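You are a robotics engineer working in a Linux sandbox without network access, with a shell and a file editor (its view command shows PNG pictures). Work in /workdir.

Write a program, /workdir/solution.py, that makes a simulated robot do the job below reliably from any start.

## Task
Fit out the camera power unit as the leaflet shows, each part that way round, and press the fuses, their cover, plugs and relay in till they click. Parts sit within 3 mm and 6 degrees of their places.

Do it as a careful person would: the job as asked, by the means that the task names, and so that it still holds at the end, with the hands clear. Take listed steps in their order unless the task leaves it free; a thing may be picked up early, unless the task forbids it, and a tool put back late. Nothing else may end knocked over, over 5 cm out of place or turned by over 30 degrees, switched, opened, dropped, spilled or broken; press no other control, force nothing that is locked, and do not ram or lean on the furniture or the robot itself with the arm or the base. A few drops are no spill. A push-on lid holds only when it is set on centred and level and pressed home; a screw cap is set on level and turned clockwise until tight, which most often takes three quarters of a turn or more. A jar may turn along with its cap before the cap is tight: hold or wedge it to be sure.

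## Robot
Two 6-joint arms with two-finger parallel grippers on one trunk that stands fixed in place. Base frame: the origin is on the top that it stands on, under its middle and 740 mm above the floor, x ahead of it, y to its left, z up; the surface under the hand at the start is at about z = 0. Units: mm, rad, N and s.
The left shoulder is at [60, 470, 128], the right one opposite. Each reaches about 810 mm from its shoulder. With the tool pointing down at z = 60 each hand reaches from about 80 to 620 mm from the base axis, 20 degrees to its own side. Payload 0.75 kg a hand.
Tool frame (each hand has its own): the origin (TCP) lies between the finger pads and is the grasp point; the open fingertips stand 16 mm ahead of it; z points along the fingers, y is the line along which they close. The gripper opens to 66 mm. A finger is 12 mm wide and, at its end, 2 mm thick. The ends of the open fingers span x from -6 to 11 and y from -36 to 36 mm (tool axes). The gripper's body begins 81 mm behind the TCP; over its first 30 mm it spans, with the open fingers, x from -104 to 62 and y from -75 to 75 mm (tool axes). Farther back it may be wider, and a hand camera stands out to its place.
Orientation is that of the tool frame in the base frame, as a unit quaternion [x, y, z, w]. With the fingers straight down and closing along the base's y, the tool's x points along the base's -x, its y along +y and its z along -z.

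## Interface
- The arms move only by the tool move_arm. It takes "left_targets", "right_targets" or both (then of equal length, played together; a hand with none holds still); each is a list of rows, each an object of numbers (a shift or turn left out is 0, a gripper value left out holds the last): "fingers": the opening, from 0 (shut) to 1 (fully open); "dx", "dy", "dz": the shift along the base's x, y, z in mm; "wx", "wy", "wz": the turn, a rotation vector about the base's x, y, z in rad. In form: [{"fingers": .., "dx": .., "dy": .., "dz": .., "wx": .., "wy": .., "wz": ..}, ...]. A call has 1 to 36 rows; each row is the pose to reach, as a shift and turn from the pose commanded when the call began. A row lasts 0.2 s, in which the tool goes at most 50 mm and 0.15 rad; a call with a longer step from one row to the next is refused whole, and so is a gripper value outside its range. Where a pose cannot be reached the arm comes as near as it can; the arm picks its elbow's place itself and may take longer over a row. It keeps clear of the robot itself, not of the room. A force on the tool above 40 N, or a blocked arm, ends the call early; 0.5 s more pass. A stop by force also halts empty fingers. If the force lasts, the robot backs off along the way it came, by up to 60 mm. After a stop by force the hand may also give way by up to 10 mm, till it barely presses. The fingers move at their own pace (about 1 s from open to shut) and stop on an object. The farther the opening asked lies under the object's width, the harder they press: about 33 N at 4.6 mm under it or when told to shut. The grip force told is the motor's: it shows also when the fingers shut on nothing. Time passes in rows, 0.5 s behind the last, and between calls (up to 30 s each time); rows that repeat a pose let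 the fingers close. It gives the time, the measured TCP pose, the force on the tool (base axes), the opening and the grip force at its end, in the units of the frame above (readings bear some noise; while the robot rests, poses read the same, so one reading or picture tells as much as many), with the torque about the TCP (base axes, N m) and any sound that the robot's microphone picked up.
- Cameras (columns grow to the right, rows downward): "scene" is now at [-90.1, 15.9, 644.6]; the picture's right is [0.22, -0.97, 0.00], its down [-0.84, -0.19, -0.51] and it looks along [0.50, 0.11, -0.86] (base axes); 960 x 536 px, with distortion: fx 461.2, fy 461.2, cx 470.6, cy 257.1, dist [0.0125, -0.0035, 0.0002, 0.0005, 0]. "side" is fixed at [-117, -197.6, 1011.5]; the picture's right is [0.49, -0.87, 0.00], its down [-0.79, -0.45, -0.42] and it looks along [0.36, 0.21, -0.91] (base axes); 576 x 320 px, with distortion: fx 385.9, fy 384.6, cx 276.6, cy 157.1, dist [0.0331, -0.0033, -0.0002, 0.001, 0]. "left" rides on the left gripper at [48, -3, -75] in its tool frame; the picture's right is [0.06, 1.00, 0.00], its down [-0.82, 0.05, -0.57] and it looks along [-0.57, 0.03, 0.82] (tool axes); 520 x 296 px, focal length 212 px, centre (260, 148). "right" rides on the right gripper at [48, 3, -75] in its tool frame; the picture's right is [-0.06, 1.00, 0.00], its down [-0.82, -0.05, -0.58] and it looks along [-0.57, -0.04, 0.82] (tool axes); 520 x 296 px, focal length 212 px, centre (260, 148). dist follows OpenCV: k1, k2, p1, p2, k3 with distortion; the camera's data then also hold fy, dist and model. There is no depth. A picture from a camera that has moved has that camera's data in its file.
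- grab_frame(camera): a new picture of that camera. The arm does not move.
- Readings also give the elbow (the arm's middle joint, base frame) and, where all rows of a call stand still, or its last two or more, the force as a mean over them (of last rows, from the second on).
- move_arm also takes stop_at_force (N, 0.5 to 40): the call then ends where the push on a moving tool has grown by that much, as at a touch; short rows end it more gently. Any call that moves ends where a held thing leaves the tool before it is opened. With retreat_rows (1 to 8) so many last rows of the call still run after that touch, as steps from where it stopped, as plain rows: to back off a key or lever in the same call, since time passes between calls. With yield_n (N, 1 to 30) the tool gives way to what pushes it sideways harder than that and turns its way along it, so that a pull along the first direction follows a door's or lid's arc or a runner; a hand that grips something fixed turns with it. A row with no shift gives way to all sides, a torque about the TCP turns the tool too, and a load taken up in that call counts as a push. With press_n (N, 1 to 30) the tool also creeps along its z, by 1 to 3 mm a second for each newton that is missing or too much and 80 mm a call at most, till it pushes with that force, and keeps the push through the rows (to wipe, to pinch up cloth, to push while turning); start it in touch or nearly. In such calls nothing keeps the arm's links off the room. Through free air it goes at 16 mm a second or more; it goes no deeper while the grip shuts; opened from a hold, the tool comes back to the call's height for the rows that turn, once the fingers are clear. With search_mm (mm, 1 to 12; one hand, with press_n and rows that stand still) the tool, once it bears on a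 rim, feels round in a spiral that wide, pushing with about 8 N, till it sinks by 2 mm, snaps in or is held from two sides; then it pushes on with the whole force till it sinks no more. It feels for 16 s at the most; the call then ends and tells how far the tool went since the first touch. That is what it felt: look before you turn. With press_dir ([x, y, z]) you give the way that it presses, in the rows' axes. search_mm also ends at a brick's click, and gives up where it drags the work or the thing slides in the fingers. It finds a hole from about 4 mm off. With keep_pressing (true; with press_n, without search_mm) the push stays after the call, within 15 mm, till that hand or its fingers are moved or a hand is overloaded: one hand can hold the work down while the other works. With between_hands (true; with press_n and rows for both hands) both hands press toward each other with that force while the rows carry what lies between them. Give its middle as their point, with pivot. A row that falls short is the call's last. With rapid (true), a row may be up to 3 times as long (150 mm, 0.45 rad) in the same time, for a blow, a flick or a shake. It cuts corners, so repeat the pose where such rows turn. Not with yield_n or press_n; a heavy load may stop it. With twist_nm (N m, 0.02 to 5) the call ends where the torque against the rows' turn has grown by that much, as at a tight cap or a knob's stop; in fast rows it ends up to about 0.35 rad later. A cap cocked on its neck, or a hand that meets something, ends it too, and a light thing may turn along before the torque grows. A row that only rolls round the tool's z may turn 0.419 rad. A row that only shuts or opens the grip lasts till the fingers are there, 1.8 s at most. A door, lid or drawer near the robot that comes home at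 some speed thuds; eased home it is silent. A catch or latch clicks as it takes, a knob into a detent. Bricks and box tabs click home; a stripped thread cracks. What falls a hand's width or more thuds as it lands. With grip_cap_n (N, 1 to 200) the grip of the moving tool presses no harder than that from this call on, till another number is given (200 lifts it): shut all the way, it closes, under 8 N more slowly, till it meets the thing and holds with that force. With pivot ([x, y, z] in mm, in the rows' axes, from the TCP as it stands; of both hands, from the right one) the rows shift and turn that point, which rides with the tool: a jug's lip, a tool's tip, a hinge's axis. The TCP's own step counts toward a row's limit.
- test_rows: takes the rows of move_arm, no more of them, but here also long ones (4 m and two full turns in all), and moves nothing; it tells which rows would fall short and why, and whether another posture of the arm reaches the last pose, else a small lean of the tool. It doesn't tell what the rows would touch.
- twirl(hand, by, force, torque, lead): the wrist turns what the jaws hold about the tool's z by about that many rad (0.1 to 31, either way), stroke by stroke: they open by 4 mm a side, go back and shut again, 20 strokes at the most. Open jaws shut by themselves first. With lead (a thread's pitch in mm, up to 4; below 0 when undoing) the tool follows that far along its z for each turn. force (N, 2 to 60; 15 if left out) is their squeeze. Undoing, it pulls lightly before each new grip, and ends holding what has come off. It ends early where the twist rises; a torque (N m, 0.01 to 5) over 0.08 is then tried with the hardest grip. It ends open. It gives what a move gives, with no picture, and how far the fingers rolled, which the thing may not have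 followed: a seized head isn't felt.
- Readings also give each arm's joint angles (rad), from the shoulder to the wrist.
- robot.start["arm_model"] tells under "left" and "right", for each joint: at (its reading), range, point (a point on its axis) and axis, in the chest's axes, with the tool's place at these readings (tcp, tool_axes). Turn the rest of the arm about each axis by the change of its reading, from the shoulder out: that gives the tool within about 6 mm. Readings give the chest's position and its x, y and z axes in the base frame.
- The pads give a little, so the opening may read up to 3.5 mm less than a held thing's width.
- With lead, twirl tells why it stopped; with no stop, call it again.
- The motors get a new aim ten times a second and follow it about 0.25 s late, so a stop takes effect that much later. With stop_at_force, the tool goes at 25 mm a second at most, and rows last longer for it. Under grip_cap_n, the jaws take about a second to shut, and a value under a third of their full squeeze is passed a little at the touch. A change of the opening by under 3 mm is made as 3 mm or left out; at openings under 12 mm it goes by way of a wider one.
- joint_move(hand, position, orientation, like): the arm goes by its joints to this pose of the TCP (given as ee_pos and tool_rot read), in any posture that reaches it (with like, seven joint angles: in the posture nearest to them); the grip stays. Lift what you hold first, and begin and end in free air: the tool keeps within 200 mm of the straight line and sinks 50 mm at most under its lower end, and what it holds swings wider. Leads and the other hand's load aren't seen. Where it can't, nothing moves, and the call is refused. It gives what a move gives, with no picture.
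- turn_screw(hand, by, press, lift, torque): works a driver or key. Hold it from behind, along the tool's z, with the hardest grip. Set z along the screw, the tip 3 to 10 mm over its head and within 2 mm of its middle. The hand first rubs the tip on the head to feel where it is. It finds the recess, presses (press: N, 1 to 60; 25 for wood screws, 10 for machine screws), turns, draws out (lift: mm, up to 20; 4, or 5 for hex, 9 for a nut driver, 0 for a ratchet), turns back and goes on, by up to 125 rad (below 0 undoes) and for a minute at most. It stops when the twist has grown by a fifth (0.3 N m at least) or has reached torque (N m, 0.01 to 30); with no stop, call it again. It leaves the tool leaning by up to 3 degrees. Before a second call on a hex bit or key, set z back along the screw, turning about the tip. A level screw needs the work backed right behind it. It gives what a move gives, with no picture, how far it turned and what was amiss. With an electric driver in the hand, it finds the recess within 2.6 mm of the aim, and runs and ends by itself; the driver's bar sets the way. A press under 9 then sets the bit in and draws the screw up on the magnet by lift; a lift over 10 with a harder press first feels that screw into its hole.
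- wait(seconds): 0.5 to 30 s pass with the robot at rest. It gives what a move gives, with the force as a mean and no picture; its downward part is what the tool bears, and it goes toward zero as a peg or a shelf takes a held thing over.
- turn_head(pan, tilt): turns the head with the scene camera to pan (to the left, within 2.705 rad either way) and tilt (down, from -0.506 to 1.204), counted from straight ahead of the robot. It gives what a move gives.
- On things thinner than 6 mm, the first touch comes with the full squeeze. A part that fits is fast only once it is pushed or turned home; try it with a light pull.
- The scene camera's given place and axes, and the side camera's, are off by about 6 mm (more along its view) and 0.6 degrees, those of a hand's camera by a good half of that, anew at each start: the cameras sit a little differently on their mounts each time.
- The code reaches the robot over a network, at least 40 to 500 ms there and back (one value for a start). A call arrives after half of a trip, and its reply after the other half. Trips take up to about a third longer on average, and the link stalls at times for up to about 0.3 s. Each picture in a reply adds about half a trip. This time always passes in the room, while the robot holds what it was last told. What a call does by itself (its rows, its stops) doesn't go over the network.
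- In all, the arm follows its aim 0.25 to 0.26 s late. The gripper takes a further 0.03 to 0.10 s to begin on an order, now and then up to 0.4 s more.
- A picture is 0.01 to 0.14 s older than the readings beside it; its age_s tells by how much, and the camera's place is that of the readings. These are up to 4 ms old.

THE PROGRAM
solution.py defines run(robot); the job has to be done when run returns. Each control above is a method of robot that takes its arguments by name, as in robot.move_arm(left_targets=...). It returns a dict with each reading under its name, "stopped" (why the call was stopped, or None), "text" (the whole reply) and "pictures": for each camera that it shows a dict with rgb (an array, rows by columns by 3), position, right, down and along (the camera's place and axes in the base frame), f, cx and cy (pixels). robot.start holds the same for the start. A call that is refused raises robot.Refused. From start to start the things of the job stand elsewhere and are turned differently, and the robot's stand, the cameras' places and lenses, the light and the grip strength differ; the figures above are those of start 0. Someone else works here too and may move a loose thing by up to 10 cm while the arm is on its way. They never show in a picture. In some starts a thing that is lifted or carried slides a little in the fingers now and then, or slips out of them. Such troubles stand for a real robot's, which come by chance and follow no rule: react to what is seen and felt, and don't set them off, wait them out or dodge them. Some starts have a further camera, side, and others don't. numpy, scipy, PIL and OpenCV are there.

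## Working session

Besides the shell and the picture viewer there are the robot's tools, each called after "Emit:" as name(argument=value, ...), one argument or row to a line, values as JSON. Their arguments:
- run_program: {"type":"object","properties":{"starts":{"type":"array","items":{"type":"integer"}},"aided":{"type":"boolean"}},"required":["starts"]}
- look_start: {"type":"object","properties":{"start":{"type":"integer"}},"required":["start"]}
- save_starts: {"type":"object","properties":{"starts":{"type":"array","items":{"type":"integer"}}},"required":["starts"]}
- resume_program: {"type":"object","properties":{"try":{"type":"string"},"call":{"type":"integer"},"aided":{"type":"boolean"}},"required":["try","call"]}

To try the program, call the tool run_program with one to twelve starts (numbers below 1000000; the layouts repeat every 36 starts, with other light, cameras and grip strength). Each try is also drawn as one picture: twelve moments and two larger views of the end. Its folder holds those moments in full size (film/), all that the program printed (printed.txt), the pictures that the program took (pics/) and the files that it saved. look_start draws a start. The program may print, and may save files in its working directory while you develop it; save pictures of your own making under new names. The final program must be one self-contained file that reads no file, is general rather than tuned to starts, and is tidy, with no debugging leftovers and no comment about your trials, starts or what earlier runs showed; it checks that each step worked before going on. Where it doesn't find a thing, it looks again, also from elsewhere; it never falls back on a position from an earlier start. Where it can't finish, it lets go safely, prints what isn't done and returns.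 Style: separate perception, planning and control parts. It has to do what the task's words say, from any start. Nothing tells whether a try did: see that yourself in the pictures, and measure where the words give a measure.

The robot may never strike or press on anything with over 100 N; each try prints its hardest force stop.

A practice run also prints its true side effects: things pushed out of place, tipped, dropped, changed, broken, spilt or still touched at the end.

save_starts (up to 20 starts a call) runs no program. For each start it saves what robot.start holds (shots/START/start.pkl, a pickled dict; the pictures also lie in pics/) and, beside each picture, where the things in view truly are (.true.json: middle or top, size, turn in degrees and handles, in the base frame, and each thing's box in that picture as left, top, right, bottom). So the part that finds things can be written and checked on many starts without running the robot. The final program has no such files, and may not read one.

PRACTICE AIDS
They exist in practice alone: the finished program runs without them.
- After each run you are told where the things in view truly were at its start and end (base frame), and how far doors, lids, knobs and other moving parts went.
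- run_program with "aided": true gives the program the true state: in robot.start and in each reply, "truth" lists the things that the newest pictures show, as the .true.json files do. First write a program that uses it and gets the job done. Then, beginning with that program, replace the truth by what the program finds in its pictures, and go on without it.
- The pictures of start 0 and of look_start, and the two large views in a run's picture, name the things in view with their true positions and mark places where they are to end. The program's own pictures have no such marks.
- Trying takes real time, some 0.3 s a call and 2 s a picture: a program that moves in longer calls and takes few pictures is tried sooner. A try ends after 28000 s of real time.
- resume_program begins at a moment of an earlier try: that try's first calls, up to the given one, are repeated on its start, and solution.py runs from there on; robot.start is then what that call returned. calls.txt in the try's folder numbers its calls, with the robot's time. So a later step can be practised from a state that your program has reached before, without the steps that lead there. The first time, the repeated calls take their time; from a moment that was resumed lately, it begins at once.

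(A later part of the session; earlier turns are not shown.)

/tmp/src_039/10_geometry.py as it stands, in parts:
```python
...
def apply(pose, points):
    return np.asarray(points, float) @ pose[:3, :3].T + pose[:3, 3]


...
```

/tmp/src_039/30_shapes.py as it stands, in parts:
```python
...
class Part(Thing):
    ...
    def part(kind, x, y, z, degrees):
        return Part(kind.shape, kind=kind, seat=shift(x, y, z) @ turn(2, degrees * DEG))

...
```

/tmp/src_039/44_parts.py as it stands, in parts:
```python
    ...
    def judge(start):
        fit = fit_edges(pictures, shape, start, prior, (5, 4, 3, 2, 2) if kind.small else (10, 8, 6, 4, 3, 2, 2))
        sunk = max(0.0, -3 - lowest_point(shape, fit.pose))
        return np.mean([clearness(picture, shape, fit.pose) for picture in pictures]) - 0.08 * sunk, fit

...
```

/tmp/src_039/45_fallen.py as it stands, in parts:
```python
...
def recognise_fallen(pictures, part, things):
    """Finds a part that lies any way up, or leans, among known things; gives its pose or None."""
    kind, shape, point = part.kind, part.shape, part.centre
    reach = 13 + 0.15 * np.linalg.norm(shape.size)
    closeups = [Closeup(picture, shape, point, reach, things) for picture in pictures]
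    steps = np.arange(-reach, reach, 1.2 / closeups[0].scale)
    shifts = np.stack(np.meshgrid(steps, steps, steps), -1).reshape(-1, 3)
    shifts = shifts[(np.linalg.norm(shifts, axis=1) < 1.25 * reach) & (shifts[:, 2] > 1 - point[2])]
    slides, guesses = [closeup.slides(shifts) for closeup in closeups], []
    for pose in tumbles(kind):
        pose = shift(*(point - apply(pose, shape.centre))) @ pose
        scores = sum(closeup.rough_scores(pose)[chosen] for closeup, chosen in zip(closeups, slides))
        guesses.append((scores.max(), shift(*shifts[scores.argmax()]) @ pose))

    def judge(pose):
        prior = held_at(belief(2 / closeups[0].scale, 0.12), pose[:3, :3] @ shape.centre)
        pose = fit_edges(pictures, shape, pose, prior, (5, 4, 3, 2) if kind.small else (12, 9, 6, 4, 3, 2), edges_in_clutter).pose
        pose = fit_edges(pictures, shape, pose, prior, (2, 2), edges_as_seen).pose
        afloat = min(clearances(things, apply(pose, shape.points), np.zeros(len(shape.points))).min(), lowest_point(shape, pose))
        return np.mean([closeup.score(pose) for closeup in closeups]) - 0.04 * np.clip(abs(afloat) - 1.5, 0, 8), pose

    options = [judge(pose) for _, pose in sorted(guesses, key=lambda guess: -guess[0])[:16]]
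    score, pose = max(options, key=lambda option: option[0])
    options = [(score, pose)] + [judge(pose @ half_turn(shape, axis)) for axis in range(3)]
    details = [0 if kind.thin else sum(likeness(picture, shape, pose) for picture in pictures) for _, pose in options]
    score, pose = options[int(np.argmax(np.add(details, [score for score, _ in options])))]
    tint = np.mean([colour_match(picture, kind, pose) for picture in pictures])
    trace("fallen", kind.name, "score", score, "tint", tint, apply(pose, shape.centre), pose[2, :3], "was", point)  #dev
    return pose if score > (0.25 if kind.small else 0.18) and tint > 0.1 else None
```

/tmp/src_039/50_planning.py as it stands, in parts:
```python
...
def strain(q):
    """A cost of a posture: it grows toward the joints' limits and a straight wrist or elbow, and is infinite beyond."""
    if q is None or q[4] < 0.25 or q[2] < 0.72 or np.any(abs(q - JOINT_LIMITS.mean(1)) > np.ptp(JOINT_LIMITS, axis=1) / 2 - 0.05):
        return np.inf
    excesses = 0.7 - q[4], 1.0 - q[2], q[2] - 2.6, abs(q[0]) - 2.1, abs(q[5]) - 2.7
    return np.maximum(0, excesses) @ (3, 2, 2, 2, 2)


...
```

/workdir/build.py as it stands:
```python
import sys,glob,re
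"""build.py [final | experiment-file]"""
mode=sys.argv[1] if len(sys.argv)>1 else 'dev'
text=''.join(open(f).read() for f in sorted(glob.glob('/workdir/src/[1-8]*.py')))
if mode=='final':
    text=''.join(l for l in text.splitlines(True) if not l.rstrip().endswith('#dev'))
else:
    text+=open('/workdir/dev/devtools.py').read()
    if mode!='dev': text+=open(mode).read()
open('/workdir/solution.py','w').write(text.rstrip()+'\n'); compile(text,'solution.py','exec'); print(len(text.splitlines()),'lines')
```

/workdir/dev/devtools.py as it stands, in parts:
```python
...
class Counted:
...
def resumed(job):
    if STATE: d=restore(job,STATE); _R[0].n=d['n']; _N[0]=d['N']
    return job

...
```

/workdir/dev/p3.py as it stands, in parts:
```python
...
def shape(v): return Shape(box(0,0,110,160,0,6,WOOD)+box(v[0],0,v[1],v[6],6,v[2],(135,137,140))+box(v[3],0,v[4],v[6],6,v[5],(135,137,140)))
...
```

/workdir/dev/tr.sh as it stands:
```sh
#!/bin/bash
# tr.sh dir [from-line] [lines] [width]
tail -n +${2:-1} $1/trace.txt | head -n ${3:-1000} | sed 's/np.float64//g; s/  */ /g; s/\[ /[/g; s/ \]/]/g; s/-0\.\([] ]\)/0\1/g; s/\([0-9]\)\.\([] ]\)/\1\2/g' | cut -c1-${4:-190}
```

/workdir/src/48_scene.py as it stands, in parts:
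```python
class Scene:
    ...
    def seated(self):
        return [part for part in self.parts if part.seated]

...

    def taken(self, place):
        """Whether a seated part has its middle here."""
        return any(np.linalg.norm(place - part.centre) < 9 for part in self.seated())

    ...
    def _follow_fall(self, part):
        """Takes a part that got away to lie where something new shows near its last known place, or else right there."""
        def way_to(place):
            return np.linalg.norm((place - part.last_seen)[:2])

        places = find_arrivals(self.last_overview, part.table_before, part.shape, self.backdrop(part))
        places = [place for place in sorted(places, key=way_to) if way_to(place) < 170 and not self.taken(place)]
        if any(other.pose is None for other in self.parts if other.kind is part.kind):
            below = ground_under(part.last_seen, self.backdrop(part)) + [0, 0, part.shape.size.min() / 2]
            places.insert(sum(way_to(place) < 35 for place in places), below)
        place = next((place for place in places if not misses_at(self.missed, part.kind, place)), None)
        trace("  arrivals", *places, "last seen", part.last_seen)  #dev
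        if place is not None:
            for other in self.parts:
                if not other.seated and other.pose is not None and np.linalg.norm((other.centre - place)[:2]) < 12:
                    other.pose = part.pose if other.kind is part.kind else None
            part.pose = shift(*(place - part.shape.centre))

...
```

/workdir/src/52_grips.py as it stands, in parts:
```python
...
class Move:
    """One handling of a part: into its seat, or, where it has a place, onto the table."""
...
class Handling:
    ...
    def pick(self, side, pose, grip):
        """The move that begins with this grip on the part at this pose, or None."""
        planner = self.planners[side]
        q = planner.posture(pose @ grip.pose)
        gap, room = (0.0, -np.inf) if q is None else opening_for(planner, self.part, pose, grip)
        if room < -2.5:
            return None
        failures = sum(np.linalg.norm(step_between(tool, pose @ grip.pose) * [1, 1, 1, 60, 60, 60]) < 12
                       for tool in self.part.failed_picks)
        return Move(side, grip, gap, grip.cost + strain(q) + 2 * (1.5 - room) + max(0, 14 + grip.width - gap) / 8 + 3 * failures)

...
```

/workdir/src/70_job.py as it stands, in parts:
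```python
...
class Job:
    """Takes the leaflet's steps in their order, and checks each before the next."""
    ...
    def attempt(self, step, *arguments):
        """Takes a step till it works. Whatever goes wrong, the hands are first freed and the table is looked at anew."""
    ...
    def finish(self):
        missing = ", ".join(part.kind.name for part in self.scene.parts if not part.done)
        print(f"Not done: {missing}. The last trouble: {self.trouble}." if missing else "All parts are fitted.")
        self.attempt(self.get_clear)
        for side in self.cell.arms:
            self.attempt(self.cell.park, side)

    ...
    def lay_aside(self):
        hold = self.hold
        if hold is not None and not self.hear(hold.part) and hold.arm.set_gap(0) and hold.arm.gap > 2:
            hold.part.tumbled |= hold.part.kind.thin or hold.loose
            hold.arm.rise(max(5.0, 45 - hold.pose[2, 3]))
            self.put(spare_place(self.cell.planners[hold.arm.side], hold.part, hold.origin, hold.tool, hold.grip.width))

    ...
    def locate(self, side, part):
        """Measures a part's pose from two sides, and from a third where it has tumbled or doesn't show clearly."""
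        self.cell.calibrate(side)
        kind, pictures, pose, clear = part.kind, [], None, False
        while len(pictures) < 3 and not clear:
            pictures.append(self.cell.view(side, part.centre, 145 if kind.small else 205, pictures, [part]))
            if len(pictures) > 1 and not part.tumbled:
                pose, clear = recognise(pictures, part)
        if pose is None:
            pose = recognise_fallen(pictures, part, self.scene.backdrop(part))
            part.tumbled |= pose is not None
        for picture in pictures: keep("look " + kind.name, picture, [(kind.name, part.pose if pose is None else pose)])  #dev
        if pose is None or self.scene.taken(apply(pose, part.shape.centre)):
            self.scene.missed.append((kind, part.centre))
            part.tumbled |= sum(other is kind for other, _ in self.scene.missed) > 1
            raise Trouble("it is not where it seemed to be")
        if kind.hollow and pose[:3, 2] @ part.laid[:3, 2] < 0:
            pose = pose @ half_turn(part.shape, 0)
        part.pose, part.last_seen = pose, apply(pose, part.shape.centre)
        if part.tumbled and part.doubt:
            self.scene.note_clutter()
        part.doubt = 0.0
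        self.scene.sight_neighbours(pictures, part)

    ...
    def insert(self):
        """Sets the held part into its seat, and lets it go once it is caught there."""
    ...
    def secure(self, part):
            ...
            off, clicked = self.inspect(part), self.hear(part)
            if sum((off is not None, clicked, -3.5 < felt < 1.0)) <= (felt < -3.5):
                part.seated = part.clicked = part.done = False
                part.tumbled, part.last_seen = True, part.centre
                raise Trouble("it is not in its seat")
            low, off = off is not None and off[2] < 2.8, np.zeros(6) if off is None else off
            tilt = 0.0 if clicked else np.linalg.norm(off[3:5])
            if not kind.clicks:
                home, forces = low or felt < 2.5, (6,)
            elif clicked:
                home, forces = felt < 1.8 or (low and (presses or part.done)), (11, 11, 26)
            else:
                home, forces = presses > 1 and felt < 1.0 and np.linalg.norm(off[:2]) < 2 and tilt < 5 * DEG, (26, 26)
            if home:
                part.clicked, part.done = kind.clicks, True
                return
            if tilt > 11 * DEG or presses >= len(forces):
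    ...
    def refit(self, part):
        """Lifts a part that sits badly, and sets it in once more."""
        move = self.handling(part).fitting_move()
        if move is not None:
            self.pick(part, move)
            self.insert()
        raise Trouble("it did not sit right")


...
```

View /workdir/view/b.png

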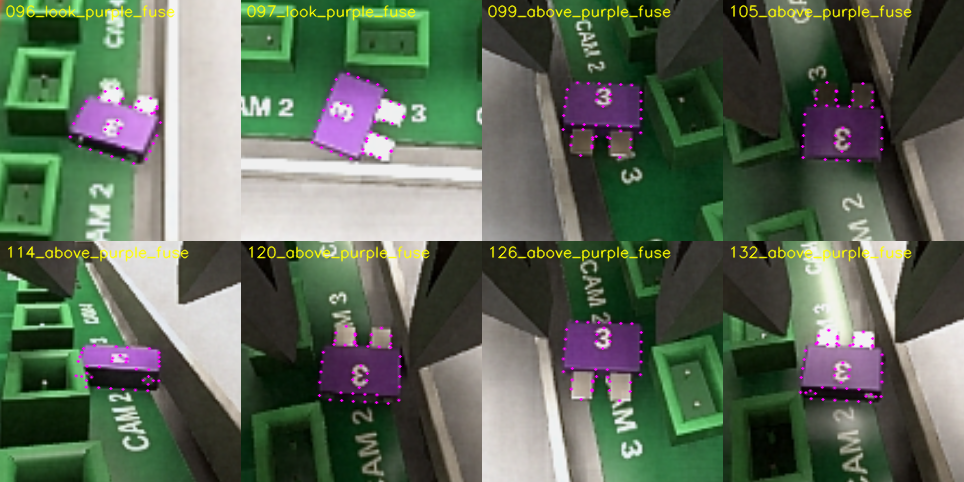

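View /workdir/view/a.png

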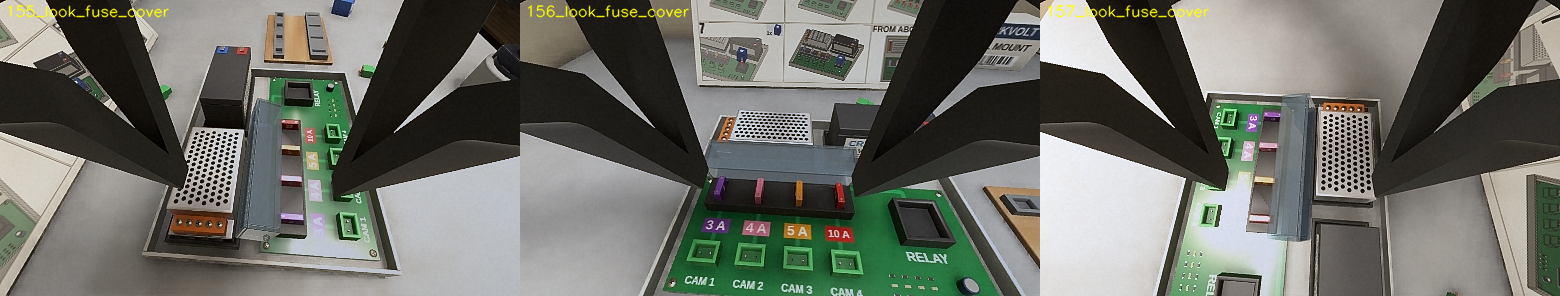

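```bash
cd /workdir; for d in runs/0[23][0-9]_* runs/040_*; do [ -f $d/trace.txt ] && dev/tr.sh $d 1 5000 140 | grep 'fallen fuse cover' | awk -v d=$d '{print substr(d,6), $8, $10, $11,$12,$13, $14,$15,$16}'; done | sort -k2 -n | head -40
cat > /tmp/ed2.py <<'E'
import sys; sys.path.insert(0,'dev'); from ed import sub
sub('52_grips.py','''        return Move(side, grip, gap, grip.cost + strain(q) + 2 * (1.5 - room) + max(0, 14 + grip.width - gap) / 8 + 3 * failures)''',
'''        tightness = 2 * (1.5 - room) * (1 + len(self.part.failed_picks)) + max(0, 14 + grip.width - gap) / 8
        return Move(side, grip, gap, grip.cost + strain(q) + tightness + 3 * failures)''')
sub('70_job.py','''            hold.part.tumbled |= hold.part.kind.thin or hold.loose
''','''            hold.part.tumbled |= hold.part.kind.thin or hold.loose
            hold.part.failed_picks.append(hold.origin @ hold.grip.pose)
''')
sub('70_job.py','''                home, forces = low or felt < 2.5, (6,)''','''                home, forces = felt < 2.5 or (low and part.done and not presses), (6,)''')
sub('70_job.py','''        """Lifts a part that sits badly, and sets it in once more."""
''','''        """Lifts a part that sits badly, and sets it in once more."""
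        if not part.kind.clicks:
            part.tumbled = True
            self.locate("left", part)
''')
sub('70_job.py','self.scene.taken(apply(pose, part.shape.centre)):','self.scene.taken(apply(pose, part.shape.centre), part):')
sub('48_scene.py','''    def taken(self, place):
        """Whether a seated part has its middle here."""
        return any(np.linalg.norm(place - part.centre) < 9 for part in self.seated())''','''    def taken(self, place, part):
        """Whether another part is seated here."""
        return any(np.linalg.norm(place - other.centre) < 9 for other in self.seated() if other is not part)''')
sub('48_scene.py','not self.taken(place)]','not self.taken(place, part)]')
E
python3 /tmp/ed2.py; cat src/44_parts.py
```

```text
040_start118 -0.42 0.35 [259.4 -126.8 -22.1] [0.7 -0.7 -0.2]
040_start123 -0.41 0.34 [243.8 -130.9 -22.9] [-0.7 0.7 0]
040_start118 -0.39 0.19 [372.9 33.9 10.8] [-0.9 0.3 0.3]
040_start123 -0.39 0.36 [220 -156.9 49.3] [-0.6 0 0.8]
040_start123 -0.38 0.35 [216.2 -141.4 51.6] [-0.6 -0.8 0]
032_start31 -0.07 0.6 [288.8 441.9 51.4] [-0.6 0.8 0.1]
040_start123 0.09 0.88 [323.7 137.6 34] [0.1 1 0.3]
040_start118 0.12 0.88 [280.3 131.5 32.2] [0 0.9 0.4]
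040_start123 0.13 0.88 [323.3 136 32.6] [-0.1 1 -0.3]
040_start123 0.14 0.91 [325.8 136.1 31.3] [0 1 0]
040_start123 0.16 0.88 [323.3 136.3 30] [0 -1 0.3]
040_start123 0.17 0.82 [323.3 136.3 30] [0 -1 -0.3]
040_start123 0.18 0.9 [323.4 136.3 30] [0 1 -0.3]
040_start118 0.2 0.9 [280.6 131.3 31.8] [0 -0.9 0.4]
032_start31 0.22 0.97 [277.8 197.9 35.3] [0 0.9 -0.4]
039_start116 0.23 0.95 [325.3 168.6 34.4] [0 1 0]
032_start29 0.26 0.99 [324 143.4 30.1] [0 1 -0.3]
040_start114 0.27 0.93 [323.9 180.3 40.1] [0 0.9 -0.5]
032_start32 0.3 0.87 [121.9 97.7 67.1] [1 0 0]
039_start114 0.3 0.9 [308.5 231.5 34] [0.3 0 -1]
039_start121 0.3 0.96 [309.6 239 32.8] [0.3 0 1]
039_start114 0.32 0.71 [120.4 -99.4 13.9] [0 0 1]
040_start121 0.32 0.98 [328.9 236.3 33.1] [0.2 -1 0]
039_start116 0.33 0.68 [153.6 -8.4 14.1] [0 0 1]
040_start121 0.33 0.79 [182.8 -142.1 14] [0 0 -1]
032_start30 0.35 0.85 [120.6 139.7 66.6] [1 0 0]
039_start116 0.35 0.7 [120.8 -99.9 14] [0 0 1]
040_start121 0.35 0.79 [121.3 -199.5 13.7] [0 0 1]
032_start30 0.36 0.7 [121.9 140.1 13.8] [0 0 1]
032_start30 0.36 0.71 [119.8 138.2 13.9] [0 0 1]
032_start30 0.37 0.93 [356.8 146.5 32.4] [-0.1 -1 0.1]
032_start31 0.37 0.77 [276.9 489.4 14.4] [0 0 1]
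032_start0 0.38 0.94 [329 224.4 37.6] [0.3 0.2 0.9]
032_start30 0.38 0.78 [119.6 139.3 13.8] [0 0 1]
039_start120 0.38 0.77 [121.4 119.5 14.2] [0 0 1]
040_start122 0.38 0.9 [348.3 226.9 37.7] [-0.3 0.4 -0.9]
032_start32 0.39 0.8 [466.1 199.8 14.2] [0 0 1]
032_start29 0.4 0.92 [119.8 120.4 67.1] [1 0 0]
032_start32 0.41 0.77 [120.7 98.5 14.4] [0 0 1]
039_start116 0.42 0.77 [154.1 -8.7 14.2] [0 0 1]


def resting_poses(kind, degrees, every_way):
    """Poses over the origin in which a part may rest, so many degrees apart: every way up, or in the likeliest way."""
    ends = [(end, 360 // kind.ways_round) for end in (np.eye(4), DOWN)]
    sides = [(turn(1, np.pi / 2) @ turn(2, way * np.pi / 2), 360) for way in range(4 // kind.ways_round)]
    ways = sides + ends if every_way else sides[:1] if kind.small else ends[:1]
    return [resting(kind.shape, turn(2, yaw * DEG) @ way) for way, span in ways for yaw in range(0, span, degrees)]


def crossing(pictures, points):
    """Where the cameras' lines of sight to these points come closest to each other."""
    normal, wanted = np.eye(3) * 1e-3, np.mean(points, axis=0) * 1e-3
    for picture, point in zip(pictures, points):
        ray = unit(point - picture.pose[:3, 3])
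        normal, wanted = normal + np.eye(3) - np.outer(ray, ray), wanted + point - ray * (ray @ point)
    return np.linalg.solve(normal, wanted)


def likeness(picture, shape, pose):
    """How well the fine detail round a thing agrees with its drawing, from -1 to 1."""
    pixel, depth = picture.project(apply(pose, shape.centre))
    span = np.linalg.norm(shape.size) * picture.focal / max(depth, 50)
    zoom = min(2.0, 110 / span)
    view = picture.crop(pixel, int(0.6 * span * zoom) + 6, zoom)
    size = len(view.hidden)
    depth, drawing = view.render(shape, pose, np.indices((size, size))[::-1].reshape(2, -1).T)
    mask = (cv2.dilate(np.isfinite(depth).reshape(size, size).astype("u1"), np.ones((7, 7))) > 0)
    mask &= cv2.dilate(view.hidden.astype("u1"), np.ones((5, 5))) == 0
    drawing = cv2.GaussianBlur(drawing.reshape(size, size, 3).astype("f4"), (0, 0), 0.6 * max(1, zoom))
    seen, drawn = (np.tanh((image - cv2.GaussianBlur(image, (0, 0), 3.5))[mask] / 14).ravel()
                   for image in (view.colours, drawing))
    return float(seen @ drawn / (np.linalg.norm(seen) * np.linalg.norm(drawn) + 1e-6))


def recognise(pictures, part):
    """Finds a part that rests on the table near where it is thought to be, in pictures from several sides.

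    Gives its pose or None, and whether that clearly beats any pose that would be fitted another way round.
    """
    kind, shape = part.kind, part.shape
    place = shift(*part.centre[:2], max(0.0, lowest_point(shape, part.pose)))
    guesses = [place @ guess for guess in resting_poses(kind, 15 if kind.small else 8, kind.small and not kind.thin)]
    matches = list(zip(*(match_looks(picture, shape, guesses, 16) for picture in pictures)))
    starts = []
    for match in sorted(matches, key=lambda match: -sum(score for score, _ in match)):
        centres = [apply(pose, shape.centre) for _, pose in match]
        pose = shift(*(crossing(pictures, centres) - centres[0])) @ match[0][1]
        if all(np.linalg.norm(step_between(other, pose)[3:]) > 0.5 for other in starts):
            starts.append(pose)
        if len(starts) == 4:
            break

    prior = belief(5, [0.12, 0.12, 0.2] if kind.small else [0.01, 0.01, 0.1])

    def judge(start):
        fit = fit_edges(pictures, shape, start, prior, (5, 4, 3, 2, 2) if kind.small else (10, 8, 6, 4, 3, 2, 2))
        sunk = max(0.0, -3 - lowest_point(shape, fit.pose))
        return np.mean([clearness(picture, shape, fit.pose) for picture in pictures]) - 0.08 * sunk, fit

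    def best():
        return max(options, key=lambda option: option[0])

    options = [judge(start) for start in starts]
    for _ in range(0 if kind.small else 3):
        fit = best()[1]
        options += [judge(moved(fit.pose, sign * np.array(step))) for sign in (-1, 1)
                    for step in ((4, 0, 0, 0, 0, 0), (0, 4, 0, 0, 0, 0), (0, 0, 0, 0, 0, 0.2))]
        if np.linalg.norm(apply(best()[1].pose - fit.pose, shape.corners), axis=1).max() < 1.5:
            break
    pose = best()[1].pose
    options.append(judge(pose @ half_turn(shape, int(abs(pose[2, :3]).argmax()))))
    score, fit = best()
    alike = [fit.pose @ turn(2, 2 * np.pi * way / kind.ways_round) for way in range(kind.ways_round)]
    rivals = [other for other, rival in options
              if min(np.linalg.norm(step_between(pose, rival.pose)[3:]) for pose in alike) > 0.5]
    lead, fit = score - max(rivals, default=0.0), fit_edges(pictures, kind.fine, fit.pose, prior, (2, 2))
    tint = np.mean([colour_match(picture, kind, fit.pose) for picture in pictures])
    trace("located", kind.name, "score", score, "lead", lead, "tint", tint, fit.share, fit.count, apply(fit.pose, shape.centre), fit.pose[2, :3], "was", part.centre)  #dev
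    if score < (0.8 if kind.small else 0.6) or fit.share < 0.45 or tint < 0.03:
        return None, False
    return fit.pose, lead > (0.07 if score > 1.0 else 0.2)


def fit_closely(picture, shape, pose, shifts, turns, axes=np.eye(3)):
    """A fit of a part in front of other things, near a pose whose body is known to these deviations."""
    prior = held_at(belief(shifts, turns, axes), pose[:3, :3] @ (shape.low[0] + shape.high[0]) / 2)
    fit = fit_edges([picture], shape, pose, prior, (5, 4, 3, 2), edges_in_clutter)
    return fit_edges([picture], shape, fit.pose, prior, (2, 2), edges_as_seen, pose)


def evidence(picture, shape, pose):
    """How clearly the picture has the thing's edges at this pose, from -1 to 1."""
    each = edge_evidence(picture, shape, pose)
    return float(each.sum() / (len(each) + 5))


def clearness(picture, shape, pose):
    return evidence(picture, shape, pose) + likeness(picture, shape, pose)


def marks_show(picture, shape, pose):
    """Whether the thing's vivid marks, such as its terminals, are where this pose has them."""
    chromas = tones(shape.colours)[:, 1:]
    vivid = np.linalg.norm(chromas, axis=1) > 0.5
    points = apply(pose, shape.low[vivid, None] + (shape.high - shape.low)[vivid, None] * INSIDE)
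    seen = np.sum(tones(picture.sample(picture.project(points)[0]))[..., 1:] * unit(chromas[vivid, None]), axis=2)
    return np.sum((seen - 0.18) * picture.shows(points)) >= 0


def fit_rocked(picture, shape, seat, upright):
    """The pose of a fuse that stands loose in its slot: the upright one, unless a leaning one shows more clearly."""
    starts = [shift(z=4.6) @ seat @ turn(0, roll * DEG) @ turn(1, pitch * DEG)
              for roll in (-14, 0, 14) for pitch in ((-14, 0, 14) if roll else (-26, -14, 14, 26))]
    poses = [upright] + [fit_closely(picture, shape, start, [1, 1, 1], 0.06).pose for start in starts]
    return max(poses, key=lambda pose: clearness(picture, shape, pose) - 0.08 * (pose is not upright))


def fit_held(picture, tool, shape, held, doubt, slides):
    """How clearly a held part shows, and where: it lies flat on the pads, and may have made any of these slides."""
    def attempt(slide, doubt, swing):
        start = shift(*slide) @ tool @ inverse(held)
        pose = fit_closely(picture, shape, start, [doubt, 0.4, doubt], [0.01, swing, 0.01], tool[:3, :3]).pose
        drift = np.linalg.norm(apply(pose, shape.centre) - apply(start, shape.centre))
        return evidence(picture, shape, pose) - 0.1 * max(0.0, drift - 1.5), pose

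    still = attempt(np.zeros(3), doubt, 0.02)
    if still[0] >= 0.4:
        return still
    slid = max((attempt(slide, 1.0, 0.05) for slide in slides), key=lambda fit: fit[0])
    return slid if slid[0] > still[0] + 0.18 else still
```

```bash
cd /workdir; cat > /tmp/ed3.py <<'E'
import sys; sys.path.insert(0,'dev'); from ed import sub
sub('45_fallen.py','''    return pose if score > (0.25 if kind.small else 0.18) and tint > 0.1 else None''','''    enough = 0.25 if kind.small else 0.1 if kind.hollow and tint > 0.7 else 0.18
    return pose if score > enough and tint > 0.1 else None''')
E
python3 /tmp/ed3.py; sed -n '/^def resumed/,/^def [a-z]/p' dev/devtools.py; cat dev/e40.py; ls runs/040_start125/keep | grep 'state_[0-9]\{2,3\}\.' | head -30 | tr '\n' ' '; ls runs/040_start115/keep | grep state_3 | tr '\n' ' '; ls runs/040_start123/keep | grep state_6 | tr '\n' ' '
```

```text
def resumed(job):
    if STATE: d=restore(job,STATE); _R[0].n=d['n']; _N[0]=d['N']
    return job

def judge(robot):
STATE='/workdir/runs/034_start83/keep/state_222.pkl'
state_100.pkl state_130.pkl state_132.pkl state_169.pkl state_195.pkl state_231.pkl state_260.pkl state_329.pkl state_334.pkl state_354.pkl state_381.pkl state_400.pkl state_41.pkl state_449.pkl state_490.pkl state_519.pkl state_521.pkl state_532.pkl state_534.pkl state_536.pkl state_538.pkl state_540.pkl state_56.pkl state_566.pkl state_579.pkl state_617.pkl state_646.pkl state_697.pkl state_739.pkl state_753.pkl state_300.pkl state_327.pkl state_376.pkl state_395.pkl state_601.pkl state_603.pkl state_605.pkl state_607.pkl state_633.pkl state_644.pkl state_655.pkl state_667.pkl 
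```

```bash
cd /workdir; cat > dev/mk1.sh <<'E'
#!/bin/bash
# mk1.sh run-dir call : resume and fit only the next part
cat > dev/e41.py <<F
STATE='/workdir/runs/$1/keep/state_$2.pkl'
def run(robot):
    robot=Counted(robot); job=resumed(Job(robot))
    part=next(p for p in job.scene.parts if not p.done)
    print(job.attempt(job.fit,part), job.trouble); job.finish(); judge(robot)
F
python3 build.py dev/e41.py
E
chmod +x dev/mk1.sh; dev/mk1.sh 040_start125 130
```

```text
2724 lines
```

Emit:
resume_program(
  try="runs/040_start125",
  call=130,
  aided=true,
)

```text
start 125: the program ran to its end; ended at 475 s after 57 calls; force stops 0; side effects: none; picture: runs/041_start125/film.png
truly, at the start (base frame, mm): supply module middle [176.0, 343.0, 17.0], turned -79.0 degrees; backup battery middle [335.0, 388.0, 26.0], turned 109.0 degrees; purple fuse middle [159.0, -111.0, 3.0], turned 94.0 degrees; pink fuse middle [108.0, -71.0, 3.0], turned 147.0 degrees; orange fuse middle [424.0, -97.0, 3.0], turned -79.0 degrees; red fuse middle [451.0, -55.0, 3.0], turned -176.0 degrees; output plug middle [211.0, -292.0, 6.0], turned -179.0 degrees; output plug middle [363.0, -152.0, 6.0], turned 64.0 degrees; output plug middle [105.0, -157.0, 6.0], turned 108.0 degrees; output plug middle [159.0, 11.0, 6.0], turned -59.0 degrees; blue relay middle [102.0, 61.0, 14.0], turned 43.0 degrees; fuse cover middle [447.0, 375.0, 14.0], turned -46.0 degrees; power unit chassis middle [313.0, 100.0, 11.0], turned -90.0 degrees; fuse stand middle [278.0, -145.0, 8.0], turned -90.0 degrees; leaflet middle [628.0, 115.0, 133.0], turned -91.0 degrees; sensor board middle [296.0, -376.0, 23.0], turned -90.0 degrees
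truly, at the end (base frame, mm): supply module middle [369.0, 160.0, 23.0], turned -90.0 degrees; backup battery middle [369.0, 41.0, 32.0], turned -90.0 degrees; purple fuse middle [159.0, -111.0, 3.0], turned 94.0 degrees; pink fuse middle [108.0, -71.0, 3.0], turned 147.0 degrees; orange fuse middle [424.0, -97.0, 3.0], turned -79.0 degrees; red fuse middle [451.0, -55.0, 3.0], turned -176.0 degrees; output plug middle [211.0, -292.0, 6.0], turned -179.0 degrees; output plug middle [363.0, -152.0, 6.0], turned 64.0 degrees; output plug middle [105.0, -157.0, 6.0], turned 108.0 degrees; output plug middle [159.0, 11.0, 6.0], turned -59.0 degrees; blue relay middle [102.0, 61.0, 14.0], turned 43.0 degrees; fuse cover middle [447.0, 375.0, 14.0], turned -46.0 degrees; power board middle [296.0, -464.0, 21.0], turned -90.0 degrees; diode ring middle [380.0, -464.0, 19.0], turned -90.0 degrees; sensor board middle [296.0, -376.0, 23.0], turned -90.0 degrees; ribbed parts board middle [338.0, -420.0, 8.0], turned -90.0 degrees
True it did not sit right
Not done: purple fuse, pink fuse, orange fuse, red fuse, fuse cover, plug, plug, plug, plug, relay. The last trouble: it did not sit right.
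```

```bash
cd /workdir; dev/tr.sh runs/041_start125 1 70 150 | grep -v spotted; dev/mk1.sh 040_start115 376
```

```text
 348 130 29 CHECKPOINT 130 fit battery
 353 132 29 chassis 0.95 20 [0 0.1 -0.9 0.2 0 0.1]
 353 132 29 inspect battery [-1.9 0 0.4 -1.1 2.8 -0.5] ev [37 34 28 30] TRUE [-0.1 6 4.9] y-89 t6
 366 138 30 push 6 [-0.6 -0.2 7.3 0.1 0 -0.2] [-8.9 10.6 10] [0 0]
 371 141 30 chassis 0.96 23 [0.3 0 0 0.1 -0.1 0]
 371 141 30 inspect battery [-1.8 0.2 1 -0.7 2.8 -0.4] ev [31 37 33 28] TRUE [-0.1 6 4.9] y-89 t6
 393 147 31 fallen battery score 0.37 tint 0.67 [365.9 51.7 36.6] [-0.1 0 1] was [365.7 46 32.5]
 393 147 34 neighbour 0.92 584 [-0.1 0.1 0.5 -0.2 0.3 0]
 393 147 34 pick battery left cost 0.0 gap 57.15 depth 22.0 width 43.15 [0 0.1 -1] 
 404 149 34 above 0.53 [-0.1 0.4 -0.3 -0.3 -0.3 0.4] ev 0.6
 409 152 35 down -0.7 [0.3 0.5 -1.4 -0.1 -0.2 0] [4.2 -4.3 5.4]
 412 153 35 shut 42.7 [-0.1 0.3 -1.7 -0.1 -0.1 -0.4]
 415 155 35 held 42.7 [-1.5 0 0 -0.1 1 0] ev 0.55
 417 156 36 CHECKPOINT 156 insert battery
 418 157 36 held 42.7 [-0.3 -0.1 0.1 0.2 0 0] ev 0.62
 418 157 37 chassis 0.87 39 [-0.3 0.5 0.6 0 0.5 0.2]
 418 157 37 off seat [-2.1 0 18.9 0.7 -0.1 -0.5] [17.2 -24.6 -5.2] TRUE [-2.1 2 19.9] y-90 t0
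 419 159 37 held 42.7 [-0.3 0 0.2 0 -0.2 0.1] ev 0.63
 419 159 38 chassis 0.86 36 [-0.3 -0.1 -0.4 0 0.1 0.1]
 419 159 38 off seat [0.1 0.8 16.3 -0.1 -0.3 -0.1] [0.6 0.2 -7.6] TRUE [-0.1 3 16.9] y-90 t0
 424 161 38 lined up 2 [-0.2 0 12.2 -0.2 -0.3 -0.1]
 436 166 38 lowered -2.0 [-0.9 -1.5 -0.1 -0.4 0.1 -0.2] [-2.7 1.3 1.4]
 436 167 38 held 42.7 [-0.2 0 0.1 0.1 0.2 0.2] ev 0.58
 436 167 39 chassis 0.89 34 [0.4 -0.2 0.4 0 -0.2 -0.2]
 436 167 39 off seat [-0.9 -1.1 -0.3 0 0.3 -0.2] [-2.7 1.3 1.4] TRUE [-0.1 1 0.9] y-90 t1
 444 170 39 TROUBLE it did not sit right
 451 173 40 chassis from the head 0.86 208 [-0.5 -0.4 0 0 0 -0.1]
 453 173 40 CHECKPOINT 173 fit battery
 460 175 40 chassis 1.0 27 [0.5 0.2 -0.7 0.2 -0.3 0]
 460 175 40 inspect battery [0.3 0.8 -0.1 0.4 -0.7 0.1] ev [64 64 64 64] TRUE [-0.1 1 -0.1] y-90 t0
 469 181 41 push 6 [0.7 0.1 0.4 0 0 0] [-10.4 11.7 5.2] [0 0]
 475 184 41 chassis 0.94 17 [0.2 0.2 0.2 -0.1 -0.1 0]
 475 184 41 inspect battery [0.3 1.1 -0.3 0.7 -0.7 0.2] ev [66 66 66 66] TRUE [-0.1 1 -0.1] y-90 t0
 483 187 42 VERDICT BAD 10: purple fuse [-138 -302 -19] y4 t90; pink fuse [-189 -228 -19] y57 t90; orange fuse [127 -220 -19] y11 t90
2724 lines
```

Emit:
resume_program(
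  try="runs/040_start115",
  call=376,
  aided=true,
)

```text
start 115: the program ran to its end; ended at 1408 s after 85 calls; force stops 0; side effects: none; picture: runs/042_start115/film.png
truly, at the start (base frame, mm): supply module middle [120.0, 273.0, 17.0], turned -107.0 degrees; backup battery middle [418.0, 314.0, 26.0], turned 23.0 degrees; purple fuse middle [318.0, -47.0, 3.0], turned -178.0 degrees; pink fuse middle [367.0, -101.0, 3.0], turned 95.0 degrees; orange fuse middle [191.0, -191.0, 3.0], turned 163.0 degrees; red fuse middle [192.0, -317.0, 3.0], turned -138.0 degrees; output plug middle [419.0, -73.0, 6.0], turned 25.0 degrees; output plug middle [371.0, -62.0, 6.0], turned -26.0 degrees; output plug middle [127.0, -70.0, 6.0], turned 47.0 degrees; output plug middle [265.0, -96.0, 12.0], turned 70.0 degrees; blue relay middle [132.0, -234.0, 14.0], turned -174.0 degrees; fuse cover middle [311.0, 426.0, 14.0], turned -41.0 degrees; fuse stand middle [258.0, -150.0, 8.0], turned -88.0 degrees; power unit chassis middle [313.0, 100.0, 11.0], turned -90.0 degrees; leaflet middle [637.0, 100.0, 133.0], turned -90.0 degrees; sealing ring middle [380.0, -376.0, 18.0], turned -90.0 degrees
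truly, at the end (base frame, mm): supply module middle [369.0, 160.0, 23.0], turned -90.0 degrees; backup battery middle [368.0, 41.0, 32.0], turned -90.0 degrees; purple fuse middle [297.0, 191.0, 22.0], turned 90.0 degrees; pink fuse middle [367.0, -101.0, 3.0], turned 95.0 degrees; orange fuse middle [191.0, -191.0, 3.0], turned 163.0 degrees; red fuse middle [192.0, -317.0, 3.0], turned -138.0 degrees; output plug middle [419.0, -73.0, 6.0], turned 25.0 degrees; output plug middle [371.0, -62.0, 6.0], turned -26.0 degrees; output plug middle [127.0, -70.0, 6.0], turned 47.0 degrees; output plug middle [265.0, -96.0, 12.0], turned 70.0 degrees; blue relay middle [132.0, -234.0, 14.0], turned -174.0 degrees; fuse cover middle [311.0, 426.0, 14.0], turned -41.0 degrees; power board middle [296.0, -464.0, 21.0], turned -90.0 degrees; diode ring middle [380.0, -464.0, 19.0], turned -90.0 degrees; sensor board middle [296.0, -376.0, 23.0], turned -90.0 degrees; ribbed parts board middle [338.0, -420.0, 8.0], turned -90.0 degrees
True the fingers do not get down beside it
Not done: pink fuse, orange fuse, red fuse, fuse cover, plug, plug, plug, plug, relay. The last trouble: the fingers do not get down beside it.
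```

```bash
cd /workdir; dev/tr.sh runs/042_start115 1 400 150 | grep 'fallen\|pick\|down\|shove \|TROUBLE\|shut\|inspect'; dev/mk1.sh 040_start123 633
```

```text
1087 384 95 fallen purple fuse score 1.23 tint 0.77 [231.3 129.4 12.4] [-1 0 0] was [223.1 124.7 8.4]
1088 384 98 pick purple fuse left cost 8.89 gap 24.0 depth 4.7 width 19.0 [-0.2 -0.5 -0.8] staged
1101 389 99 down -0.7 [3.2 -3.3 4 -0.8 -0.6 0.5] [2 1.8 10.9]
1101 389 99 TROUBLE the fingers do not get down beside it
1145 401 101 fallen purple fuse score 1.28 tint 0.77 [231.9 129.3 12.6] [1 0 0] was [231.3 129.4 12.9]
1146 401 104 pick purple fuse left cost 13.78 gap 24.1 depth 4.7 width 19.1 [0.3 -0.1 -1] staged
1156 406 105 down -0.7 [0.2 -1.1 0.9 -0.1 -0.1 -0.1] [1.1 -3.5 7.5]
1158 407 105 shut 17.9 [0.2 -1.1 0.3 -0.1 -0.1 -0.1]
1190 421 107 fallen purple fuse score 1.16 tint 0.76 [139.8 18.4 2.9] [-1 0 0] was [140 20 2.6]
1190 421 110 pick purple fuse left cost 0.13 gap 33.0 depth 4.7 width 19.0 [-0.4 -0.7 -0.7] 
1200 426 111 down -0.7 [1 -1.4 0.4 -0.3 0.1 0.4] [2.8 -2.3 6.3]
1201 427 111 shut 17.9 [0.5 -0.4 -0.5 -0.2 0 0.1]
1254 448 115 inspect purple fuse [-0.4 -0.2 -0.7 -2.4 0.9 -0.4] ev [58 59 38 37] TRUE [0 0 -0.1] y90 t3
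1273 458 116 inspect purple fuse [0 -0.4 -1.5 -0.5 -0.2 -0.2] ev [58 58 57 39] TRUE [0 0 -0.1] y90 t1
2724 lines
```

Emit:
resume_program(
  try="runs/040_start123",
  call=633,
  aided=true,
)

```text
start 123: the program ran to its end; ended at 1975 s after 141 calls; force stops 0; side effects: none; picture: runs/043_start123/film.png
truly, at the start (base frame, mm): supply module middle [392.0, 313.0, 17.0], turned -107.0 degrees; backup battery middle [265.0, 296.0, 26.0], turned 91.0 degrees; purple fuse middle [480.0, -26.0, 3.0], turned 179.0 degrees; pink fuse middle [174.0, 83.0, 3.0], turned 146.0 degrees; orange fuse middle [365.0, -190.0, 3.0], turned 61.0 degrees; red fuse middle [127.0, 6.0, 3.0], turned -63.0 degrees; output plug middle [395.0, -78.0, 6.0], turned 174.0 degrees; output plug middle [115.0, -127.0, 6.0], turned 129.0 degrees; output plug middle [171.0, -44.0, 6.0], turned 79.0 degrees; output plug middle [469.0, 26.0, 6.0], turned 155.0 degrees; blue relay middle [180.0, -258.0, 14.0], turned -27.0 degrees; fuse cover middle [379.0, 413.0, 14.0], turned 171.0 degrees; fuse stand middle [278.0, -145.0, 8.0], turned -90.0 degrees; power unit chassis middle [313.0, 100.0, 11.0], turned -90.0 degrees; leaflet middle [614.0, 86.0, 133.0], turned -88.0 degrees; sealing ring middle [380.0, -376.0, 18.0], turned -90.0 degrees
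truly, at the end (base frame, mm): supply module middle [370.0, 160.0, 23.0], turned -90.0 degrees; backup battery middle [369.0, 40.0, 32.0], turned -90.0 degrees; purple fuse middle [297.0, 191.0, 22.0], turned -90.0 degrees; pink fuse middle [297.0, 157.0, 22.0], turned -90.0 degrees; orange fuse middle [297.0, 123.0, 22.0], turned 90.0 degrees; red fuse middle [297.0, 89.0, 22.0], turned 90.0 degrees; output plug middle [395.0, -78.0, 6.0], turned 174.0 degrees; output plug middle [115.0, -127.0, 6.0], turned 129.0 degrees; output plug middle [171.0, -44.0, 6.0], turned 79.0 degrees; output plug middle [469.0, 26.0, 6.0], turned 155.0 degrees; blue relay middle [180.0, -258.0, 14.0], turned -27.0 degrees; fuse cover middle [297.0, 140.0, 24.0], turned -90.0 degrees; power board middle [296.0, -464.0, 21.0], turned -90.0 degrees; diode ring middle [380.0, -464.0, 19.0], turned -90.0 degrees; sensor board middle [296.0, -376.0, 23.0], turned -90.0 degrees; ribbed parts board middle [338.0, -420.0, 8.0], turned -90.0 degrees
True it is not where it seemed to be
Not done: plug, plug, plug, plug, relay. The last trouble: it is not where it seemed to be.
```

```bash
cd /workdir; dev/tr.sh runs/043_start123 1 400 150 | grep 'fallen\|pick\|down\|shove \|TROUBLE\|shut\|inspect\|above'
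```

```text
1220 641 154 fallen fuse cover score -0.42 tint 0.35 [240.9 -130.4 -21.7] [0.7 -0.7 0.1] was [232.8 -144.9 17]
1220 641 157 TROUBLE it is not where it seemed to be
1258 653 159 fallen fuse cover score 0.09 tint 0.87 [322.5 136.1 35.6] [-0.1 1 -0.2] was [308.8 152 36.8]
1258 653 162 TROUBLE it is not where it seemed to be
1296 665 164 fallen fuse cover score -0.11 tint 0.44 [165 -273.1 69.2] [-0.9 -0.5 0.1] was [146.9 -230.7 66.5]
1296 665 167 TROUBLE it is not where it seemed to be
1364 689 174 fallen fuse cover score 0.19 tint 0.83 [323.6 136.2 30.1] [0 1 -0.3] was [319.2 128.5 17]
1365 689 177 pick fuse cover left cost 18.43 gap 33.0 depth 16.25 width 28.0 [0.2 0.8 -0.6] staged
1374 691 177 above 0.96 [-0.2 -0.1 -0.4 0.1 0.2 0.2] ev 0.62
1381 694 178 down -0.7 [-0.5 -1 2.2 -0.1 -0.5 0.4] [0.6 -8.6 9.1]
1383 695 178 shut 27.0 [0 -0.7 2 -0.1 -0.7 0.3]
1429 711 180 fallen fuse cover score 0.39 tint 0.96 [120.3 99 67.3] [1 0 0] was [120 100 66.5]
1430 711 183 pick fuse cover left cost 0.0 gap 48.0 depth 45.0 width 34.0 [-0.6 0.4 -0.6] staged
1435 713 183 above 1.0 [0 0.1 -0.4 -0.1 -0.4 -0.4] ev 0.61
1442 716 184 down -0.7 [-0.6 0.5 -1.1 -0.2 -0.2 0] [1.7 -3.3 5.5]
1443 717 184 shut 33.3 [-0.6 0.7 -1.7 0 -0.1 -0.1]
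1488 732 186 fallen fuse cover score 0.36 tint 0.83 [121.4 98.6 14.5] [0 0 -1] was [120 100 14]
1488 732 189 pick fuse cover left cost 0.0 gap 48.0 depth 14.0 width 34.0 [0 0 -1] 
1497 734 189 above 0.95 [-0.1 0.3 -0.3 -0.2 0.2 -0.3] ev 0.64
1501 737 190 down -0.7 [0 -0.7 -0.4 0 0 0] [0.2 -2.6 6.7]
1502 738 190 shut 33.3 [-0.2 -0.1 -1.9 0.2 0.1 -0.1]
1558 761 194 inspect fuse cover [-0.1 0.1 -1.2 0.1 0.1 0.5] ev [69 49 49 16] TRUE [0 0 -0.5] y-90 t0
1573 771 195 inspect fuse cover [-0.1 0.1 -1.2 0 -0.1 0.5] ev [70 54 53 12] TRUE [0 0 -0.5] y-90 t0
```

```bash
cd /workdir; cp -r src /tmp/src_043; python3 build.py final; cat build.py; python3 - <<'E'
import ast,re,collections
s=open('solution.py').read(); t=ast.parse(s)
names=collections.Counter(re.findall(r'[A-Za-z_][A-Za-z_0-9]*',s))
defs=[n.name for n in ast.walk(t) if isinstance(n,(ast.FunctionDef,ast.ClassDef))]
print('unused defs',[d for d in defs if names[d]<2 and d not in('run','__init__','__post_init__')])
for n in t.body:
    if isinstance(n,ast.Assign):
        for x in ast.walk(n.targets[0]):
            if isinstance(x,ast.Name) and names[x.id]<2: print('unused const',x.id)
    if isinstance(n,(ast.Import,ast.ImportFrom)):
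        for a in n.names:
            if names[(a.asname or a.name)]<2: print('unused import',a.name)
attrs=collections.defaultdict(set)
for n in ast.walk(t):
    if isinstance(n,ast.Attribute): attrs[n.attr].add(type(n.ctx).__name__)
print('write-only attrs',[a for a,c in attrs.items() if c=={'Store'}])
for f in ast.walk(t):
    if isinstance(f,ast.FunctionDef):
        st={x.id for x in ast.walk(f) if isinstance(x,ast.Name) and isinstance(x.ctx,ast.Store)}|{a.arg for a in f.args.args}
        ld={x.id for x in ast.walk(f) if isinstance(x,ast.Name) and isinstance(x.ctx,ast.Load)}
        u=st-ld-{'_','self'}
        if u: print('unused local',f.name,u)
print(max(map(len,s.splitlines())),[ (i+1,len(l)) for i,l in enumerate(s.splitlines()) if len(l)>130])
print([l for l in s.splitlines() if re.search(r'trace|keep\(|truth|checkpoint|open\(|pickle|#dev|start[0-9]',l)])
E
sed -n '1,125p' solution.py
```

```text
2611 lines
import sys,glob,re
"""build.py [final | experiment-file]"""
mode=sys.argv[1] if len(sys.argv)>1 else 'dev'
text=''.join(open(f).read() for f in sorted(glob.glob('/workdir/src/[1-8]*.py')))
if mode=='final':
    text=''.join(l for l in text.splitlines(True) if not l.rstrip().endswith('#dev'))
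else:
    text+=open('/workdir/dev/devtools.py').read()
    if mode!='dev': text+=open(mode).read()
open('/workdir/solution.py','w').write(text.rstrip()+'\n'); compile(text,'solution.py','exec'); print(len(text.splitlines()),'lines')
unused defs []
write-only attrs []
130 []
[]
"""Fits out the camera power unit: supply, battery, fuses, fuse cover, plugs and relay.

The file is made of five parts: geometry and models, perception, planning, control, and the job.
Lengths are in mm and angles in rad; a pose is a 4 x 4 matrix, in the base frame unless said otherwise.
"""
from contextlib import suppress
from dataclasses import dataclass, field
from itertools import islice, product

import cv2
import numpy as np
from scipy.optimize import least_squares
from scipy.spatial.transform import Rotation

cv2.setNumThreads(1)
DEG = np.pi / 180


# ======================================================================================
# Geometry and models
# ======================================================================================

def make_pose(position=(0, 0, 0), rotation=None):
    pose = np.eye(4)
    pose[:3, 3] = position
    if rotation is not None:
        pose[:3, :3] = rotation
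    return pose


def shift(x=0.0, y=0.0, z=0.0):
    return make_pose((x, y, z))


def turn(axis, angle):
    """The turn about axis 0, 1 or 2, as a pose."""
    pose, (i, j) = np.eye(4), ((axis + 1) % 3, (axis + 2) % 3)
    pose[i, i] = pose[j, j] = np.cos(angle)
    pose[j, i] = np.sin(angle)
    pose[i, j] = -pose[j, i]
    return pose


def inverse(pose):
    return make_pose(-pose[:3, :3].T @ pose[:3, 3], pose[:3, :3].T)


def apply(pose, points):
    return np.asarray(points, float) @ pose[:3, :3].T + pose[:3, 3]


def moved(pose, step):
    """The pose after a shift and a turn about its own origin, both in base axes."""
    return make_pose(pose[:3, 3] + step[:3], cv2.Rodrigues(np.array(step[3:], float))[0] @ pose[:3, :3])


def step_between(start, end):
    """The step with which `moved` takes start to end."""
    return np.r_[end[:3, 3] - start[:3, 3], Rotation.from_matrix(end[:3, :3] @ start[:3, :3].T).as_rotvec()]


def heading(vector):
    return np.arctan2(vector[1], vector[0])


def unit(vector):
    return vector / np.maximum(np.linalg.norm(vector, axis=-1, keepdims=True), 1e-9)


def skew(v):
    return np.array([[0, -v[2], v[1]], [v[2], 0, -v[0]], [-v[1], v[0], 0]])


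def belief(shifts, turns, axes=np.eye(3)):
    """The information matrix of a pose that is known to these deviations along and about the axes."""
    frame = np.kron(np.eye(2), axes)
    return frame @ np.diag(1 / np.r_[np.ones(3) * shifts, np.ones(3) * turns] ** 2) @ frame.T


def held_at(information, lever):
    """The information about a pose, given that about a point which lies at this lever from its origin."""
    carry = np.eye(6)
    carry[:3, 3:] = -skew(lever)
    return carry.T @ information @ carry


def eased(rows):
    return (1 - np.cos(np.linspace(0, np.pi, rows + 1)[1:])) / 2


DOWN = turn(1, np.pi)


JOINT_LIMITS = np.array([[-3.05, 3.05], [-1.8, 1.22], [0.035, 3.1], [-3.05, 3.05], [-1.83, 2.19], [-3.05, 3.05]])
UPPER_ARM, FOREARM, HAND = np.array([59.55, 0.0, 300.0]), 300.0, 199.74
FLANGE = turn(1, np.pi / 2)
STIFFNESS = np.array([147.0, 240.0, 290.0, 72.0, 105.0, 9.0])
FULL_GAP, WIDEST, EASY_REACH = 66.0, 58.0, 560.0


class Kinematics:
    """One arm: where its motors say the tool is, and where the tool truly is once the errors are known.

    The errors are six joint offsets, the give of four joints under gravity, a step of the
    tool on the wrist and a step of the arm's foot.
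    """

    ERROR_SIZES = np.r_[0.03, 0.03, 0.03, 0.06, 0.05, 0.06, 0.001, 0.002, 0.008, 0.008,
                        0.6, 0.6, 0.8, 0.006, 0.006, 0.006, 1.0, 1.0, 1.0, 0.002, 0.002, 0.002]
    USUAL_ERRORS = np.r_[np.zeros(6), 0.0, -0.002, -0.007, -0.005, np.zeros(12)]

    def __init__(self, side):
        self.sign = -1 if side == "left" else 1
        self.foot = shift(60.0, -470.0 * self.sign, 127.9)
        along, right = unit(np.array([-0.575, -0.0342 * self.sign, 0.8175])), np.array([-0.06 * self.sign, 0.998, 0.0])
        right = unit(right - along * (right @ along))
        self.read_mount = make_pose((48.0, 2.8 * self.sign, -74.9 + 0.6 * (self.sign > 0)),
                                    np.c_[right, np.cross(along, right), along])
        self.mount = self.read_mount
        self.errors = self.USUAL_ERRORS

    def note_camera(self, tool, place):
        """Takes in how far the camera's given place stands out along its view."""
        out = apply(inverse(tool @ self.read_mount), place)[2]
        self.mount = self.read_mount = self.read_mount @ shift(z=out * (abs(out) > 1))
```

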